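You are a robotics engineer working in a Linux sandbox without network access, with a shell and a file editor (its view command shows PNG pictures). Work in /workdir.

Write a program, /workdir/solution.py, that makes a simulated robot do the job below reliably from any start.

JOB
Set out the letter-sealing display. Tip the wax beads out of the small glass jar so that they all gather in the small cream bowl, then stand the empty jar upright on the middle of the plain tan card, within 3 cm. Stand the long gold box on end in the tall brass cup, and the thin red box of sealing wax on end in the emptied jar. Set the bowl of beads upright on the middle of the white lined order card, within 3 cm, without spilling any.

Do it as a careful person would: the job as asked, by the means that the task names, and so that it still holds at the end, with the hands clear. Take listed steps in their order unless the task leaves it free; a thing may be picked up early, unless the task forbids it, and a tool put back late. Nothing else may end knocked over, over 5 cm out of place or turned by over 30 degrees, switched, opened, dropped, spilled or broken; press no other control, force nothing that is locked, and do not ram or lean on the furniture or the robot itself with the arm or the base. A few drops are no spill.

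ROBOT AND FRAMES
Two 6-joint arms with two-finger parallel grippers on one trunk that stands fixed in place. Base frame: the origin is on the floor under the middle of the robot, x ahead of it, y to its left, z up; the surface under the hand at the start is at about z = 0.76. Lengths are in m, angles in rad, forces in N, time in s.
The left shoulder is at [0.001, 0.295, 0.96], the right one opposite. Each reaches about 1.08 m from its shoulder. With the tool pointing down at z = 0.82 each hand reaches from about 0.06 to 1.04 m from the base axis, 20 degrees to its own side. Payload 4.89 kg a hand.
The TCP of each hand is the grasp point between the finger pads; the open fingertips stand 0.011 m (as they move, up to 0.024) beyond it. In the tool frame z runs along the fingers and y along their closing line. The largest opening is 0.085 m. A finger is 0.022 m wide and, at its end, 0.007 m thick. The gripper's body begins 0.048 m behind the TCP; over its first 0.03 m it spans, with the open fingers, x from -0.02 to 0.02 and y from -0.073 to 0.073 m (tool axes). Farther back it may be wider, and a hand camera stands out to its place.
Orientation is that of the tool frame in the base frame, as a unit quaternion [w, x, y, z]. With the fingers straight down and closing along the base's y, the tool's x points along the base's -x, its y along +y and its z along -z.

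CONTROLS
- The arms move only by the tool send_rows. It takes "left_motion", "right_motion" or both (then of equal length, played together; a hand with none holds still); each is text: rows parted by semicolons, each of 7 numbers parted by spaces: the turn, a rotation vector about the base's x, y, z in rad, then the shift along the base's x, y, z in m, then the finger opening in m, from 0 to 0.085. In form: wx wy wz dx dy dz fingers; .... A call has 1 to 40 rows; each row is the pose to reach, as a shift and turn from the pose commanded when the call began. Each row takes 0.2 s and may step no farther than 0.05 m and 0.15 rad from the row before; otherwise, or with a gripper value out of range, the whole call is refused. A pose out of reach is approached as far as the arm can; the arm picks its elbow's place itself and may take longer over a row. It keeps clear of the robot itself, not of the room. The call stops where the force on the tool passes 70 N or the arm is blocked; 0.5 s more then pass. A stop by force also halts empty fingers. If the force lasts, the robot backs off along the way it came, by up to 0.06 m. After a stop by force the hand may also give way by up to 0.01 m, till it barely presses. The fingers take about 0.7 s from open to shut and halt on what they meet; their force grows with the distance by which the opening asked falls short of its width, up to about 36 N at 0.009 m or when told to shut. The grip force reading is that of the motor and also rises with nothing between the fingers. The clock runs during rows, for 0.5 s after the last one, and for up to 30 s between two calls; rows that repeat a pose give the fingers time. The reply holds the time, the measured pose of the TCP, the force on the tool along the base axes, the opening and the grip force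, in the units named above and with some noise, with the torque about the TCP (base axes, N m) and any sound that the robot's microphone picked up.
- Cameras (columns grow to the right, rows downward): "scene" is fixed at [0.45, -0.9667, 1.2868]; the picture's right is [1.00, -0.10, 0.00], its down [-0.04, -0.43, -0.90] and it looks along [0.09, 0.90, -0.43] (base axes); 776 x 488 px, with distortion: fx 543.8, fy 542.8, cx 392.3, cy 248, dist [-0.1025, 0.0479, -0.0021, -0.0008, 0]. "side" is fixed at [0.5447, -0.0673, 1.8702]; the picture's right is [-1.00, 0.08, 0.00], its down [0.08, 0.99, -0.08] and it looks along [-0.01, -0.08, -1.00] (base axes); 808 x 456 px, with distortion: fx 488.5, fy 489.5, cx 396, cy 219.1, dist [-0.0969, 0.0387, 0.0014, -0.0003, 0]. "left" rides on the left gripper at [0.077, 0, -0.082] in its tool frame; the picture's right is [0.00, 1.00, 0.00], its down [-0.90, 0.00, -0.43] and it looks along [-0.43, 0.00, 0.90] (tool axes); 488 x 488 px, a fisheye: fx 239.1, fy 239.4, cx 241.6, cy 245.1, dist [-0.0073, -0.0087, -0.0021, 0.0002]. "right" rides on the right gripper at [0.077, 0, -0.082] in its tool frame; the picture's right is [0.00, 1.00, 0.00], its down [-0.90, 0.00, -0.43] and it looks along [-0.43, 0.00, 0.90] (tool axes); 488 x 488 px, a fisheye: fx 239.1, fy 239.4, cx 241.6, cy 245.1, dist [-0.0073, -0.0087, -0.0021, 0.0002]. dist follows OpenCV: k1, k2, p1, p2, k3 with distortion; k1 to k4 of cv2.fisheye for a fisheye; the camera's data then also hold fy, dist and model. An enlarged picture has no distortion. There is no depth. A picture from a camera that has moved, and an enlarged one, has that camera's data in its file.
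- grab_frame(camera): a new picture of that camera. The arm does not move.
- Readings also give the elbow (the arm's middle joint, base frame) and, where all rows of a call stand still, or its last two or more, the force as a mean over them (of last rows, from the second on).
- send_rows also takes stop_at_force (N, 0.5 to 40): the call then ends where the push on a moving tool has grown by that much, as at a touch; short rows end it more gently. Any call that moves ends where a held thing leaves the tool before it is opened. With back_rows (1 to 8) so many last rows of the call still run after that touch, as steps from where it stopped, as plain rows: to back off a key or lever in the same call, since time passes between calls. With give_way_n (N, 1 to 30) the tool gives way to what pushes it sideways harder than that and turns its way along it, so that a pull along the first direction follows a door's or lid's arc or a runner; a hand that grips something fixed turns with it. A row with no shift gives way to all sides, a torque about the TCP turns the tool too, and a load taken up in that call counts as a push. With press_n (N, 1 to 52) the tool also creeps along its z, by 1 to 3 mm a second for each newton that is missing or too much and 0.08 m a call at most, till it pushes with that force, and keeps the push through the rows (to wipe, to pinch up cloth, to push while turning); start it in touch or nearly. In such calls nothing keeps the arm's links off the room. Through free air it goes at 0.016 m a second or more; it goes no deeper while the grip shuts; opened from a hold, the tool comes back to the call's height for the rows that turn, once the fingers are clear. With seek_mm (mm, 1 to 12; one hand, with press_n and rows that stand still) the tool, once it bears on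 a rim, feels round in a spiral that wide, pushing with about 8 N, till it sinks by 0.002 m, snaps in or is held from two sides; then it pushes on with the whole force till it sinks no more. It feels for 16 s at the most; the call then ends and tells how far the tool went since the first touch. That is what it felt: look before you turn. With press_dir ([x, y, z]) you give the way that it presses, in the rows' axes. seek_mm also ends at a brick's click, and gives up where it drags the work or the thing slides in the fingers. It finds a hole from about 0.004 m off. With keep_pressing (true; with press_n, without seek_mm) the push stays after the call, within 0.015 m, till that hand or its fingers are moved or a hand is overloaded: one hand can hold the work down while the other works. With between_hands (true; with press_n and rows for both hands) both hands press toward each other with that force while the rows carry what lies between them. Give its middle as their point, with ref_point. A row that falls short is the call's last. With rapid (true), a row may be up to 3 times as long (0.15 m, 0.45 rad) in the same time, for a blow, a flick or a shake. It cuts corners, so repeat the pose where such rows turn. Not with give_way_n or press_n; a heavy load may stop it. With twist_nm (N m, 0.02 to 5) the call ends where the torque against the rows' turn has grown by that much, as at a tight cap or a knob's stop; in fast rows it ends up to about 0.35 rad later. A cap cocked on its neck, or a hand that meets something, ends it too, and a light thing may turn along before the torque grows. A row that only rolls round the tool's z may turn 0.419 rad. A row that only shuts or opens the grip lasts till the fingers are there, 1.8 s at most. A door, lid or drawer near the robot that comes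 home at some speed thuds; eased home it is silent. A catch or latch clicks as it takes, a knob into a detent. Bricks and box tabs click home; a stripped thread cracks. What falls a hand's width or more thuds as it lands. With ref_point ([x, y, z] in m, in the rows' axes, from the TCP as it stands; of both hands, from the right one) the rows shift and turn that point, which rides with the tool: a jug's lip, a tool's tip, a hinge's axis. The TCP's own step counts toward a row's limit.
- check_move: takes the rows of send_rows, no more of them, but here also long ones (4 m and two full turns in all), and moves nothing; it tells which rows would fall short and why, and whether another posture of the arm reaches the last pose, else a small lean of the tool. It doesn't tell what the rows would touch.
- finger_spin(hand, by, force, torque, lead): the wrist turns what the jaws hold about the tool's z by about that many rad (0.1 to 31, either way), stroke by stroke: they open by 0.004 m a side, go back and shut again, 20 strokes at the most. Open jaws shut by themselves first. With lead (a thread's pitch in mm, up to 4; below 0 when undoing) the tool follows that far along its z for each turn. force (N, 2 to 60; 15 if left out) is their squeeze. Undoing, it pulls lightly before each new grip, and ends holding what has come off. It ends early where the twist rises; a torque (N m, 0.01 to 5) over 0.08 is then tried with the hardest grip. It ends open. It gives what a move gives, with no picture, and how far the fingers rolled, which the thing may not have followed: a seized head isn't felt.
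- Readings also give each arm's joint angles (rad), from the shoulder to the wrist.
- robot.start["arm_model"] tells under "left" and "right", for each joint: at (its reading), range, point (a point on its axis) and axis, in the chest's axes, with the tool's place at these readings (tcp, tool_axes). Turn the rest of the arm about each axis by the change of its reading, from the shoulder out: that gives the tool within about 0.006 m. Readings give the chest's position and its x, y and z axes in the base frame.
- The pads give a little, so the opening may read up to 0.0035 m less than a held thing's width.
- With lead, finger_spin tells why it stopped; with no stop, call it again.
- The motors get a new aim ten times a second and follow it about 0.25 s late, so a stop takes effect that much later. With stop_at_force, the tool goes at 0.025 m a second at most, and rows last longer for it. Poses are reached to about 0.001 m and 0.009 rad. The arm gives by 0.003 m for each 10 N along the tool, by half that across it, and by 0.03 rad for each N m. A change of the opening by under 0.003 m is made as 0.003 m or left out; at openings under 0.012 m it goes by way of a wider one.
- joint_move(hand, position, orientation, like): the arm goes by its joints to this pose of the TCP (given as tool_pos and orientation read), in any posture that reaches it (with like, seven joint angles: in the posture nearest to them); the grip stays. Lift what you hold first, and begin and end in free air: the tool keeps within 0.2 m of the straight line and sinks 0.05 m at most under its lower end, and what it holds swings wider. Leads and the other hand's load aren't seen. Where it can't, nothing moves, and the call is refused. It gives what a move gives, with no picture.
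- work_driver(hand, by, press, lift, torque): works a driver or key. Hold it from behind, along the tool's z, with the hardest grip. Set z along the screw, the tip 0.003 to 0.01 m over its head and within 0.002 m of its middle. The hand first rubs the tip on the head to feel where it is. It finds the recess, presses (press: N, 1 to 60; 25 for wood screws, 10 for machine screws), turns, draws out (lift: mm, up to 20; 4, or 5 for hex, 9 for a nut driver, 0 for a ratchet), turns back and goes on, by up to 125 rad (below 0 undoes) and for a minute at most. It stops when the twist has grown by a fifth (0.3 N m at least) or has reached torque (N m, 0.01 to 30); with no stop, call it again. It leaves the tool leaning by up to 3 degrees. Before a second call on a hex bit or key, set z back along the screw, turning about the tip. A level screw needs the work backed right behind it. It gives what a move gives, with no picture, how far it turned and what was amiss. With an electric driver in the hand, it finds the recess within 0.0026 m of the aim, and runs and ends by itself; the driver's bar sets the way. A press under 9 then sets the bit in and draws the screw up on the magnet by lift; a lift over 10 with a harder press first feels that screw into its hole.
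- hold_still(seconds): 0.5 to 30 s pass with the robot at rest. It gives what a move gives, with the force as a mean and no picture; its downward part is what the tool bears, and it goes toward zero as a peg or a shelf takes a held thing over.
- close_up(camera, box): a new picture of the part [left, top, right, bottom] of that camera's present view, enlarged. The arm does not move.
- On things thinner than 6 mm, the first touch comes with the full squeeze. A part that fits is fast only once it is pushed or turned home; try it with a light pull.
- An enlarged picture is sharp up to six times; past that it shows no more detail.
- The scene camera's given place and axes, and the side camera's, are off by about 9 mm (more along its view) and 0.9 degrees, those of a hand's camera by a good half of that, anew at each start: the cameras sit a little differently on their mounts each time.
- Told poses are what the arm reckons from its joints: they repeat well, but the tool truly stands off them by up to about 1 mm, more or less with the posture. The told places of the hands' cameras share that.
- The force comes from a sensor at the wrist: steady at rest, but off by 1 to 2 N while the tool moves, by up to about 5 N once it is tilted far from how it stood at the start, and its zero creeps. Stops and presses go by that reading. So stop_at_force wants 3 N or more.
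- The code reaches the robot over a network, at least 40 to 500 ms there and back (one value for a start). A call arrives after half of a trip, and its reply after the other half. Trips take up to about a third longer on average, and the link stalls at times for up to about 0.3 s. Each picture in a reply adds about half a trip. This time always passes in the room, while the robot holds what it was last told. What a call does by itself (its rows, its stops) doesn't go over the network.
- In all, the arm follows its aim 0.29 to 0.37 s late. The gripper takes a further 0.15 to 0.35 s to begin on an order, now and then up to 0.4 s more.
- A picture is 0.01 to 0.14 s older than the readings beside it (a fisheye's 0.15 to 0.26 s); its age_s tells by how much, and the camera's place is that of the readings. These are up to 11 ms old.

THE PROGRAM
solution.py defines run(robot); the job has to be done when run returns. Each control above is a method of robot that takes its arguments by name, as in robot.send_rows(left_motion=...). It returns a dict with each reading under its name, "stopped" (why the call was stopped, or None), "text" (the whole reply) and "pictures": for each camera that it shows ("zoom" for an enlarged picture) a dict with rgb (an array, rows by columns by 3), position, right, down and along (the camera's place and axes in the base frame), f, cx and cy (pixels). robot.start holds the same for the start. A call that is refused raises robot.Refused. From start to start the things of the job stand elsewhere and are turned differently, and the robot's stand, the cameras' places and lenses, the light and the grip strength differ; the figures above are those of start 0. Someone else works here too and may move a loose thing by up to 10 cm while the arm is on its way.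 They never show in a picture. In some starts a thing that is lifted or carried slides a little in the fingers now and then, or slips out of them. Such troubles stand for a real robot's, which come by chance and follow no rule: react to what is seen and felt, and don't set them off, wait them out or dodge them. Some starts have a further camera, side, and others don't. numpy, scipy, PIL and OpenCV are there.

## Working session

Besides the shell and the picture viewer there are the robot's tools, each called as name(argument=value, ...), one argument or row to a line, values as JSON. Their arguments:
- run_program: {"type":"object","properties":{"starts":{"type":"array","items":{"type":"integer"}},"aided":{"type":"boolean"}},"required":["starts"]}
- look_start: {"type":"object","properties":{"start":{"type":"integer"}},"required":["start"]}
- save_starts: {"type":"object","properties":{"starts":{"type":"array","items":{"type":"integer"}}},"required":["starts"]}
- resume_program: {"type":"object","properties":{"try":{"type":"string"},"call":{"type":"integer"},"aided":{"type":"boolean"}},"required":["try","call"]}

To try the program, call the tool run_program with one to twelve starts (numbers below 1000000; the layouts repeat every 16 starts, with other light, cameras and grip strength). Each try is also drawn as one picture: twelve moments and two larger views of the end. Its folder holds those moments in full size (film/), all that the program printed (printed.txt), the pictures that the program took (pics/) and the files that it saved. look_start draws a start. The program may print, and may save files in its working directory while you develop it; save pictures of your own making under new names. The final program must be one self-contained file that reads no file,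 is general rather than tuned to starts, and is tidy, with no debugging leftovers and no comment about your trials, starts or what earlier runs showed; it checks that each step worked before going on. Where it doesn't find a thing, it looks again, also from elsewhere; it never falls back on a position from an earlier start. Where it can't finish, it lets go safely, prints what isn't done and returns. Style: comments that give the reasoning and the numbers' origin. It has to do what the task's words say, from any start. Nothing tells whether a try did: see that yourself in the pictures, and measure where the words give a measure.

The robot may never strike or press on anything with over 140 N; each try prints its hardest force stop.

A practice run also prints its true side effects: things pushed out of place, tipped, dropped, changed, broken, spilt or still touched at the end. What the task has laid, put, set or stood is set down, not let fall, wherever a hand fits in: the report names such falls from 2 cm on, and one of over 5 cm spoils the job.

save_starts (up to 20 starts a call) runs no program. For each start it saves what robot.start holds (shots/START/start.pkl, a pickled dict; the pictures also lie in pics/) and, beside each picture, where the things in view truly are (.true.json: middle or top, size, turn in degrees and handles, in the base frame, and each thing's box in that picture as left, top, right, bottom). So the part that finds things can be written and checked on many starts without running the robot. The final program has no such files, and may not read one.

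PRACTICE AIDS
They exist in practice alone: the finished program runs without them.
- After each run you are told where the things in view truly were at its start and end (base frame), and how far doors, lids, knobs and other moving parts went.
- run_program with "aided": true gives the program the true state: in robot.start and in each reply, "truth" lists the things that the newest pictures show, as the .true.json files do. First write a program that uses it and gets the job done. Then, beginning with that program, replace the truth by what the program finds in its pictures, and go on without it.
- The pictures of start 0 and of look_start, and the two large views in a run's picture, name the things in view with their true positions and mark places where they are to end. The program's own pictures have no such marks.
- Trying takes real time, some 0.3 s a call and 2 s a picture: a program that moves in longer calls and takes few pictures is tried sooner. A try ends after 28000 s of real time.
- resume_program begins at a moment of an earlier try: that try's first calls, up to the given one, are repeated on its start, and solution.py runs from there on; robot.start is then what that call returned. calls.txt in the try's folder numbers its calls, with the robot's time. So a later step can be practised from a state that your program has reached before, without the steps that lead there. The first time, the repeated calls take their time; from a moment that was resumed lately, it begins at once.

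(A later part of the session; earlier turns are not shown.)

```bash
cd /workdir && cat dev/p5_job.py
```

```text
# ---------------------------------------------------------------- the job

KINDS = {"jar": [JAR], "bowl": [BOWL], "cup": [CUP], "tan card": [TAN_CARD], "order card": [ORDER_CARD],
         "gold box": GOLD_BOX, "red box": RED_BOX}
# What goes where, in the order asked; the jar is emptied on its way.
STEPS = {"jar": "tan card", "gold box": "cup", "red box": "jar", "bowl": "order card"}

# Where the right hand's camera looks over the table from (the left one's is mirrored): its place, the
# hand's heading and lean in degrees, and whether the camera is on top. The turns between the views
# are what shows how the camera sits.
SURVEY = [((0.36, -0.25, 1.14), 0, 0, False), ((0.42, -0.04, 1.12), 20, 0, False),
          ((0.60, -0.20, 1.12), 0, 8, False), ((0.60, -0.06, 1.12), -70, 20, True),
          ((0.84, -0.08, 1.10), -10, 32, True), ((0.86, -0.22, 1.10), 45, 32, True),
          ((0.76, -0.14, 1.12), 70, 25, True), ((0.68, -0.34, 1.12), 90, 25, True),
          ((0.50, -0.36, 1.12), 110, 25, True)]
# How far the hand may lean (degrees) and stand back (m) for a place to show within 35 degrees of its
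# camera's axis, which is 25 degrees off the fingers'.
STANCES = [(0, 0), (15, 0), (30, 0), (15, 0.07), (30, 0.07), (30, 0.14)]


def cheapest(options):
    return min(options, key=lambda option: option[0])


class Job:
    def __init__(self, robot):
        self.arms = [Arm(robot, side) for side in ("right", "left")]
        self.relief = None
        self.things = {}  # by name, where each thing stands or last stood
        self.lost = set()  # those that have to be looked for before going on
        self.boxed = set()  # the boxes that stand in their vessels
        self.held = None  # the name of what is in a hand
        self.panel = None  # how wide the face of a held box shows
        self.stops = 0  # how often the hand was stopped since it took that
        self.missed = []  # the places and openings of grasps that have failed since the last good one
        self.mishaps = Counter()
        self.poured = False

    def contents(self, vessel):
        return [box for box in self.boxed if STEPS[box] == vessel]

    def place(self, name, thing):
        for box in self.contents(name):
            self.things[box] = self.things[box].moved(thing.top - self.things[name].top)
        self.things[name] = thing

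    # ---- moving about

    def other(self, arm):
        return self.arms[arm is self.arms[0]]

    def space(self, arm, *without):
        without = (*without, self.held, *self.contents(self.held))
        things = [thing for name, thing in self.things.items() if name not in without and thing.kind.solid]
        # The tall things along the wall begin just behind the farthest thing of the job, and not before x = 1.
        wall = max([0.97] + [thing.top[0] for thing in self.things.values()]) + 0.035
        return Space(arm, self.other(arm), self.relief, things, wall)

    def park(self, arm):
        if norm(arm.p - parked(arm)[0]) > 0.01:
            arm.go(self.space(arm).route(parked(arm)))
            arm.trail = []

    def travel(self, arm, goal):
        """Take an empty hand through free air; the other arm makes way first."""
        self.park(self.other(arm))
        arm.go(self.space(arm).route(goal))
        arm.trail = []

    # ---- looking

    def survey(self):
        """Look the table over with both hands, to find the things and what stands in the way."""
        views = []
        for arm in self.arms:
            own = []
            for place, heading, lean, camera_up in SURVEY:
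                R = leaning(rad(heading) * arm.mirror[1], rad(lean), camera_up)
                self.travel(arm, (np.array(place) * arm.mirror - R @ arm.camera[0], R))
                own.append(arm.look())
            arm.mount = calibrate(own)
            views += own
        self.take_in(views)

    def take_in(self, views):
        for name, kinds in KINDS.items():
            score, self.things[name] = find(kinds, views)
            if score < CERTAIN:
                self.lost.add(name)
            #DBG
            note("found", name, self.things[name], score=score)
            #END
        self.relief = Relief(views, [thing for name, thing in self.things.items() if name not in self.lost])

    def watch(self, place, earlier=()):
        """Look down on a place with the hand that gets there best, from elsewhere than in earlier views."""
        options = []
        for arm in self.arms:
            space, balls = self.space(arm), hand_balls(OPEN)
            for heading, (lean, back), rise in product(HEADINGS[::2], STANCES, (0, 0.05, 0.1)):
                R = leaning(heading, rad(lean), True)
                eye = np.array([*place[:2], TABLE + 0.26 + rise]) - back * level(heading)
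                pose = eye - R @ arm.camera[0], R
                # The more the hand leans, the more of the place its fingers hide.
                cost = 5 * back + 3 * rise + rad(lean) + norm(pose[0] - arm.p) + space.detour(pose, arm.pose)
                cost += sum(2 * np.exp(-norm(eye[:2] - view.eye[:2]) / 0.05) for view in earlier)
                options.append((cost + space.risk([pose], balls), arm, pose))
        _, arm, pose = cheapest(options)
        self.travel(arm, pose)
        arm.fingers(OPEN)
        return arm.look()

    def uncover(self, view, name):
        """Where its vessel hides a card, no outline is to be expected."""
        for vessel, card in STEPS.items():
            if card == name and vessel not in (*ENDS, *self.lost, self.held):
                view.hide(self.things[vessel].balls())

    def seek(self, name):
        """Look for a thing over the place where it was last, then round that place, then all over the table."""
        last, views, before = self.things[name].top, [], None
        if name in ENDS and norm(last[:2] - self.things[STEPS[name]].top[:2]) < 0.08:
            # It may have dropped right into its vessel.
            self.lost.remove(name)
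            self.boxed.add(name)
            self.verify(name, STEPS[name])
            if name in self.boxed:
                return
        around = [last, last] + [last + 0.12 * level(heading) for heading in rad([180, 270, 90, 0])]
        for place in around + list(product((0.35, 0.6, 0.85), (-0.3, 0, 0.3))):
            views.append(self.watch(place, views))
            self.uncover(views[-1], name)
            # A box may have come down on top of something; it takes all the views round its place to tell.
            if name in ENDS and len(views) < len(around):
                #DBG
                note("seek", name, self.things[name], views[-1], score=0)
                #END
                continue
            score, thing = find(KINDS[name], views, last if len(views) <= len(around) else None, 0.2)
            #DBG
            note("seek", name, thing, views[-1], score=score)
            #END
            if name in ENDS and len(views) == len(around):
                value, raised = fallen(KINDS[name], views, last)
                #DBG
                note("found", name, raised, score=value)
                note("level", rated(thing, *views)[0])
                #END
                if value > max(FAIR, rated(thing, *views)[0] + 0.1):
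                    self.things[name] = raised
                    return self.lost.remove(name)
            # A good match will do once a further view bears it out, unless something else is known to stand there.
            good = score > SURE and before is not None and track(before, views[-1]) and thing.apart(before) < 0.005
            if score > CERTAIN or (good and (thing.kind.round or self.relief.gap(thing.top) > 0)):
                self.place(name, thing)
                self.relief.leave_out([thing])
                return self.lost.remove(name)
            before = thing
        raise Trouble(f"the {name} isn't to be seen")

    def spot(self, view, name):
        """Look for a thing where it was, else near there; returns how far it has moved, None if it isn't seen."""
        last = self.things[name]
        self.uncover(view, name)
        thing, score = track(last, view), 1.0
        if thing is None:
            score, thing = find(KINDS[name], [view], last.top)
        #DBG
        note("spot", name, thing, view, last, score=score)
        #END
        moved = thing.apart(last) if thing.kind is last.kind else np.inf
        # Even a poor match is no chance when the best of a whole search lies just where the thing was.
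        if score < (0.3 if moved < 0.004 else SURE if last.kind.round else CERTAIN):
            return None
        if moved > 0.01:
            self.relief.leave_out([thing])
        # Heights are good to 2 mm, and a slanting line of sight turns that into an error of place.
        sight = view.eye - thing.top
        slant = norm(sight[:2]) / sight[2]
        if slant < 0.65 or moved > 0.003 + 0.002 * slant:
            self.place(name, thing)
        return moved

    def box_in_hand(self, arm, view):
        """A held box as a close-up shows it. When it slips, it swings down about the pads' lowest corners."""
        taken, last = (load.carried(view.tool_at, view.tool_axes) for load in (arm.grip.load, arm.load))
        pads, (length, width) = view.tool_at + view.tool_axes @ [-0.008, 0, 0.017], taken.kind.size
        corners = np.array(list(product((-0.15 * length, length / 2 + 0.025), (-0.8 * width, 0.8 * width), [0])))
        guesses = [taken.swung(pads, swing * taken.axes[:, 1]) for swing in rad([0, 25, 50] if self.panel else [0])]
        # A guess had better be 10 degrees short of the swing than beyond it, where the view grazes its face.
        for box in sorted(guesses, key=lambda guess: -guess.axes[:, 0] @ last.axes @ [1, 0, 0.18]):
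            near = arm.close_up(view.pixel(box.world(corners)))
            found = stripe(box, near, self.panel or width - 2 * taken.kind.border)
            #DBG
            note("zoom", None, from_stripe(box, near, *found, self.panel or found[1].mean()) if found else box, near, box, score=stripe.last[2] if found else -1, panel=self.panel)
            #END
            if found:
                # At the first look the box still lies on the table, so the face shows at its true size.
                self.panel = self.panel or found[1].mean()
                seen = from_stripe(box, near, *found, self.panel)
                if seen.axes[:, 0] @ box.axes[:, 0] > np.cos(rad(30)):
                    # Its weight only draws it outward; if it seems to have slid in, a crease was taken for its end.
                    inward = (box.top - pads) @ box.axes[:, 0] - (seen.top - pads) @ seen.axes[:, 0]
                    return seen.moved(inward * seen.axes[:, 0]) if inward > 0.007 else seen
        return last

    def check_load(self, arm):
        """Measure how the load lies in the fingers now; returns the view, with the load masked out."""
        view = arm.look()
        if not arm.holding():
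            raise Trouble(f"the {self.held} slipped out of the fingers")
        tool = view.tool_at, view.tool_axes
        load = arm.load.carried(*tool)
        if load.kind.round:
            load = settled(load, view, empty=self.held == "jar" and self.poured and not self.contents("jar"))
        elif load.kind is not RED_BOX[1]:
            # Held across its lettered face, the red box can only swing the way in which the jar has room to spare.
            load = self.box_in_hand(arm, view)
        #DBG
        note("held", None, load, view, arm.load.carried(*tool))
        #END
        arm.load = load.in_hand(*tool)
        view.hide(load.balls())
        return view

    # ---- choosing

    def best_pour(self, space, load, near=None):
        """(cost, heading) of the best way to pour; the shorter the full jar's way there, the better."""
        balls = np.vstack([hand_balls(0.064), load.balls(0.03, 0.002)])
        ways = [(heading, pouring(load, self.things["bowl"], heading, POUR[:, 0])) for heading in HEADINGS]
        return cheapest((space.risk(poses, balls) + space.detour(poses[0], near)
                         + 4 * norm(poses[0][0] - self.things["jar"].top), heading) for heading, poses in ways)

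    def best_stand(self, space, grip, load, target, near=None):
        """(cost, heading) of the best way to stand a load on or in its target, and to get away again."""
        balls = hand_balls(grip.opening)
        options = []
        for heading in HEADINGS:
            p, R = standing(load, target, heading)
            hang = options[0][2] if options else sinking(load, target, heading, grip.release)[2]
            poses = grip.way_out(p + hang * UP, R)
            cost = space.risk(poses, balls) + space.detour(poses[0], near) + 40 * hang + (hang / 0.016) ** 4
            options.append((cost, heading, hang))
        return cheapest(options)[:2]

    def doubt(self, grip, thing):
        """A cost for coming in at about the same place and with about the same opening as a grasp that failed."""
        return sum(1.5 * np.exp(-norm(grip.poses(thing)[0][0] - p) / 0.02 - abs(grip.opening - opening) / 0.003)
                   for p, opening in self.missed)

    def best_grasp(self, name, choice, later):
        """(cost, arm, grip, the thing turned to suit) of the best way to take a thing, from a choice of grips.

        later(arm, grip) gives the cost of what is to follow, and the pose at which that begins.
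        """
        thing, options = self.things[name], []
        for arm in self.arms:
            space = self.space(arm, name)
            for grip in choice:
                balls = hand_balls(grip.opening)
                ways = [(grip.cost + space.risk(grip.poses(spun), balls) + self.doubt(grip, spun), spun)
                        for spun in spins(thing)]
                options.append((cheapest(ways)[0], arm, grip, space, ways))
        best = (np.inf, None, None, None)
        for least, arm, grip, space, ways in sorted(options, key=lambda option: option[0]):
            if least < best[0]:
                rest, pose = later(arm, grip)
                best = cheapest([best] + [(cost + rest + space.detour(grip.poses(spun)[-1], pose), arm, grip, spun)
                                          for cost, spun in ways])
        return best

    def any_grasp(self, name):
        """The best way to take a box that will barely leave the table, for which nearly any grip will do."""
        choice = box_grips(self.things[name].kind, (0.003, 0.008, 0.02, 0.035, 0.05), (-12, 0, 15, 30))
        return self.best_grasp(name, choice, lambda arm, grip: (0.0, None))

    def to_stand(self, name, target):
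        def later(arm, grip):
            cost, heading = self.best_stand(self.space(arm, name, target), grip, grip.load, self.things[target])
            return cost, standing(grip.load, self.things[target], heading)
        return later

    def to_pour(self, arm, grip):
        cost, heading = self.best_pour(self.space(arm, "jar", "bowl"), grip.load)
< truncated lines 289-334 >
...dd(name)
            raise Trouble(f"there is no room to take the {name}")
        self.things[name] = thing
        self.missed.append((grip.poses(thing)[0][0], grip.opening))
        self.travel(arm, grip.poses(thing)[0])
        arm.fingers(grip.opening)
        for stop, pace in ((1, dict(speed=0.06)), (2, dict(speed=0.02, stop_at_force=4))):
            view = arm.look()
            moved = self.spot(view, name)
            if moved is None or moved > 0.008:
                self.lost.add(name)
                raise Trouble(f"the {name} isn't where it was")
            for other, last in list(self.things.items()):
                near = other not in (name, *self.boxed) and last.kind.solid and norm(last.top - thing.top) < 0.25
                if near and (self.spot(view, other) or 0) > 0.01:
                    raise Trouble(f"the {other} has been moved")
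            thing = cheapest((norm(turn_of(spun.axes @ thing.axes.T)), spun) for spun in spins(self.things[name]))[1]
            arm.go([grip.poses(thing)[stop]], **pace)
        width = arm.fingers(0)
        #DBG
        note("width", width, arm.read("grip_force"))
        #END
        # The pads give by up to 3.5 mm; any other width means that the fingers missed, or caught something else.
        if abs(width - grip.width) > 0.0035:
            arm.fingers(grip.opening)
            self.lost.add(name)
            raise Trouble(f"the fingers closed to {1000 * width:.0f} mm on the {name}")
        arm.opening = max(0.0, width - 0.01)  # the full squeeze comes at 9 mm under the width
        arm.grip, arm.load, arm.trail = grip, grip.load, []
        self.things[name], self.held, self.panel, self.stops, self.missed = thing, name, None, 0, []
        return arm

    def carry(self, arm, target, choose, hover):
        """Bring the load to its target in legs of some 12 cm, with a look at both after each.

        choose(space) gives the cost and heading of the best way to end; hover(heading) is where that begins.
        Returns that heading, and whether the target was seen from there.
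        """
        heading, path = None, []
        for _ in range(12):
            load = arm.load
            moved = self.spot(self.check_load(arm), target)
            # A slide of 13 mm leaves a vessel half of its bite; just off the table, a fresh grasp is soon had.
            # A box whose far end has come down by 55 mm hangs by a corner.
            just_lifted = arm.load.carried(*arm.pose).apart(self.things[self.held]) < 0.03
            if arm.load.apart(arm.grip.load) > (0.013 if just_lifted and load.kind.round else 0.055):
                self.lost.add(self.held)
                raise Trouble(f"the {self.held} has slid in the fingers")
            if heading is None or max(moved or 0, 2 * arm.load.apart(load)) > 0.01:
                (cost, heading), path = choose(self.space(arm, target)), []
                #DBG
                note("aim", target, cost, np.degrees(heading))
                #END
                if cost == np.inf:
                    raise Trouble(f"there is no room at the {target}")
            p, R = hover(heading)
            if norm(p - arm.p) < 0.008 and norm(turn_of(R @ arm.R.T)) < 0.1:
                return heading, moved is not None
            path = path or self.space(arm).route((p, R))
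            legs = np.ceil(sum(norm(b[0] - a[0]) for a, b in zip(path, path[1:])) / 0.12 + 0.01)
            count = int(np.ceil(len(path) / legs))
            arm.go(path[:count], speed=0.1, spin=0.45)
            arm.trail, path = [], path[count:]
        raise Trouble(f"the {self.held} didn't get to the {target}")

    def lower(self, arm, p, R, beyond):
        """Sink to a pose and up to `beyond` past it, till the load is felt to touch; returns the height left."""
        if not arm.follow([(p + 0.006 * UP, R)], speed=0.02, stop_at_force=4):
            arm.follow([(p - beyond * UP, R)], speed=0.005, stop_at_force=3)
        #DBG
        note("down", arm.p[2] - p[2], arm.read("wrist_force"), arm.read("wrist_torque"))
        note("low", None, arm.load.carried(*arm.pose), arm.look())
        #END
        if not arm.holding():
            raise Trouble(f"the {self.held} slipped out of the fingers")
        return arm.p[2] - p[2]

    def let_go(self, arm):
        grip, thing, shut = arm.grip, arm.load.carried(*arm.pose), arm.opening
        self.place(self.held, thing if self.held in self.boxed else thing.grounded())
        self.held = arm.grip = arm.load = None
        # Fingers that fall short of their opening have jammed inside a rim, and would lift the vessel with them.
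        for _ in range(3):
            if arm.fingers(grip.release) > grip.release - 0.0009:
                break
            #DBG
            note("JAM", arm.width)
            #END
            arm.fingers(shut)
            arm.follow([(arm.p + 0.004 * UP, arm.R)], speed=0.02)
        else:
            arm.fingers(grip.width + 0.002)
        #DBG
        note("released", arm.width, grip.release)
        #END
        arm.follow(filter(arm.reaches, grip.way_out(*arm.pose)[1:]), speed=0.04)
        arm.trail = []

    def put_back(self, arm):
        """Set the load down about where it was taken from; with no way there, straight down."""
        name = self.held
        self.check_load(arm)
        p, R = self.best_rest(arm)
        try:
            arm.go(self.space(arm).route((p + (0.07 if name in ENDS else 0.022) * UP, R)), speed=0.1, spin=0.45)
        except Trouble:
            p, R = arm.p - (arm.load.carried(*arm.pose).balls(0.02, 0)[:, 2].min() - TABLE) * UP, arm.R
        self.lower(arm, p, R, 0.006)
        self.let_go(arm)
        self.lost.add(name)

    def shift(self, name, grasp, neighbour):
        """Move a box a little aside."""
        arm = self.take(name, grasp)
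        (p, R), shift = arm.pose, self.best_shift(arm, self.things[neighbour])
        #DBG
        note("shift", shift)
        #END
        arm.go([(p + 0.004 * UP, R)], speed=0.02)
        arm.follow([(p + shift + 0.004 * UP, R)], speed=0.02, stop_at_force=4)
        arm.follow([(arm.p - 0.008 * UP, R)], speed=0.005, stop_at_force=3)
        self.let_go(arm)
        if self.spot(arm.look(), name) is None:
            self.lost.add(name)
            raise Trouble(f"the {name} isn't where it was put")

    def fetch(self, name, target):
        """Take a thing and lift it; beside a box, first make room for an open finger (14 mm and 5 mm of play)."""
        def plan():
            later = self.to_stand(name, target) if self.poured else self.to_pour
            return self.best_grasp(name, grips(self.things[name].kind), later)

        if name in ENDS:
            other, = set(ENDS) - {name}
            between = self.things[name].gap(self.things[other].balls(0.01, 0)[:, :3]).min()
            if other not in self.boxed and between < 0.019:
                self.shift(other, self.any_grasp(other), name)
            # A grasp costs about 4 more where the fingers have no play at all; then the box is first drawn out.
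            if plan()[0] > self.any_grasp(name)[0] + 5.5:
                self.shift(name, self.any_grasp(name), other)
        arm = self.take(name, plan())
        self.check_load(arm)
        # A vessel only has to clear the table; a box has to come out from between its neighbours.
        p, R = arm.pose
        rises = [0.055 * UP, 0.09 * UP - 0.03 * R[:, 2]] if name in ENDS else [0.022 * UP]
        arm.go([(p + rise, R) for rise in rises], speed=0.05)
        arm.trail = []
        return arm

    def pour(self, arm):
        way = lambda heading, first, last: pouring(arm.load, self.things["bowl"], heading, np.linspace(first, last, 13))
        heading, _ = self.carry(arm, "bowl", lambda space: self.best_pour(space, arm.load, arm.pose),
                                lambda heading: way(heading, 0, 0)[0])
        # At 45 degrees nothing runs out yet, and the camera looks straight down on the bowl.
        arm.go(way(heading, 0, 45), speed=0.06, spin=0.3)
        moved = self.spot(self.check_load(arm), "bowl")
        if moved is None or moved > 0.01:
            raise Trouble("the bowl isn't under the jar")
        # Slowly, so that the beads trickle and don't jump; 35 degrees past level, the last ones roll out.
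        arm.go(way(heading, 45, 125), speed=0.03, spin=0.1)
        arm.play([arm.pose] * 5)
        arm.go(way(heading, 125, 0), speed=0.08, spin=0.45)
        arm.trail = []
        self.poured = True

    def put(self, arm, name, target):
        """Stand the load on or in its target, let go and draw back."""
        grip, is_box = arm.grip, name in ENDS

        def choose(space):
            return self.best_stand(space, grip, arm.load, self.things[target], arm.pose)

        def hover(heading):
            p, R = standing(arm.load, self.things[target], heading)
            return p + (self.things[target].kind.height + 0.015 if is_box else 0.022) * UP, R

        # The red box has only 4 mm of play in the jar's mouth. If it meets the rim, try that much to either side.
        for aside in (0, -0.004, 0.004):
            heading, seen = self.carry(arm, target, choose, hover)
            # The load may hide a card, which is checked afterwards; but no box goes down on a guess.
            if is_box and not seen:
                raise Trouble(f"the {target} isn't under the {name}")
            p, R, hang = sinking(arm.load, self.things[target].moved(aside * level(heading)), heading, grip.release)
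            #DBG
            note("hang", hang, aside)
            #END
            arm.go([(np.append(p[:2], arm.p[2]), R)], speed=0.03, spin=0.2)
            # Fingers that meet the rim a little early leave the box only a short way to settle.
            if self.lower(arm, p, R, 0.0 if hang > 0.002 else 0.004 if is_box else 0.012) + hang < 0.02:
                self.boxed |= {name} & set(ENDS)
                return self.let_go(arm)
            arm.back_out()
        self.lost.add(target)
        raise Trouble(f"the {name} didn't go down far enough")

    def missing(self, view, vessel, other):
        """Which of the two a view doesn't show in place: a vessel, or else the box in it or the card under it."""
        if self.spot(view, vessel) is None:
            return vessel
        if other in ENDS:
            score, end = find([ENDS[other]], [view], self.things[vessel].top, 0.03)
            if 0.3 < score < 0.5:
                # The jar's rim runs close to the box's short edges and may catch the fit; start again beside it.
                score = max(rated(end.moved(shift * end.axes[:, 0]), view)[0] for shift in (-0.004, 0.004))
            #DBG
            note("end", other, None, view, score=score)
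            #END
            if score < 0.5:
                return other
            self.things[other] = end
            return None
        #DBG
        note("beads", vessel, beads(self.things[vessel], view))
        #END
        if vessel == "jar" and not self.contents(vessel) and beads(self.things[vessel], view) > 0.008:
            self.poured = False
        return other if self.spot(view, other) is None else None

    def verify(self, name, target):
        """See from above that a step has come out right; what one view doesn't show, two more may."""
        vessel, other = (target, name) if name in ENDS else (name, target)
        views, missing = [], []
        for _ in range(3):
            views.append(self.watch(self.things[vessel].top, views))
            missing.append(self.missing(views[-1], vessel, other))
            if missing[-1] is None:
                return
        gone = other if other in missing else vessel
        self.boxed.discard(gone)
        self.lost.add(gone)

    # ---- the whole

    def undone(self):
        """The steps that are still to do; a vessel counts as placed within 2 of the 3 cm allowed."""
        def done(name, target):
            if name in ENDS:
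                return name in self.boxed
            return (self.poured and name != self.held and not self.lost & {name, target}
                    and norm(self.things[name].top[:2] - self.things[target].top[:2]) < 0.02)
        return [(name, target) for name, target in STEPS.items() if not done(name, target)]

    def advance(self):
        """Do what comes next, from whatever state things are in; returns whether the job is seen to be done."""
        arm = next((arm for arm in self.arms if arm.load), None)
        if self.relief is None:
            self.survey()
        elif arm and (self.lost or self.held != self.undone()[0][0]):
            self.put_back(arm)
        elif self.lost:
            self.seek(min(self.lost))
        elif self.undone():
            name, target = self.undone()[0]
            arm = arm or self.fetch(name, target)
            if not self.poured:
                self.pour(arm)
            self.put(arm, name, target)
            self.verify(name, target)
        else:
            # Someone may have moved a thing since it was set out.
            for name in ("gold box", "red box", "jar"):
                self.verify(name, STEPS[name])
            return not self.undone() and not self.lost
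        return False

    def recover(self):
        """After a mishap, get the hands back into free air and note what has to be looked for."""
        for arm in self.arms:
            if arm.load:
                #DBG
                note("mishap", self.held, arm.load.carried(*arm.pose), arm.look())
                note("width", arm.width, arm.read("grip_force"), arm.p)
                #END
                name = self.held
                arm.fingers(arm.opening)
                self.stops += 1
                if not arm.holding():
                    self.let_go(arm)
                    self.lost.add(name)
                elif self.stops > 1:
                    self.lost.add(STEPS[name] if self.poured else "bowl")
            arm.back_out()

    def attempt(self, action, *arguments):
        try:
            return action(*arguments)
        except Trouble as trouble:
            print("Mishap:", trouble)
            self.mishaps[str(trouble)] += 1
            #DBG
            note("TROUBLE", trouble)
            #END
            self.recover()
            return False


def run(robot):
    job = Job(robot)
    # A job without mishaps takes 6 rounds; each mishap takes 2 to 4 more. One that keeps coming back ends it.
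    for _ in range(40):
        done = job.attempt(job.advance)
        if done or max(job.mishaps.values(), default=0) >= 4:
            break
    for arm in job.arms:
        if arm.load:
            job.attempt(job.put_back, arm)
        job.attempt(job.park, arm)
    if not done:
        left = ([] if job.poured else ["beads to bowl"]) + [f"{name} to {target}" for name, target in job.undone()]
        print("Not done:", ", ".join(left + [f"finding the {name}" for name in sorted(job.lost)]) or "the last check")
```

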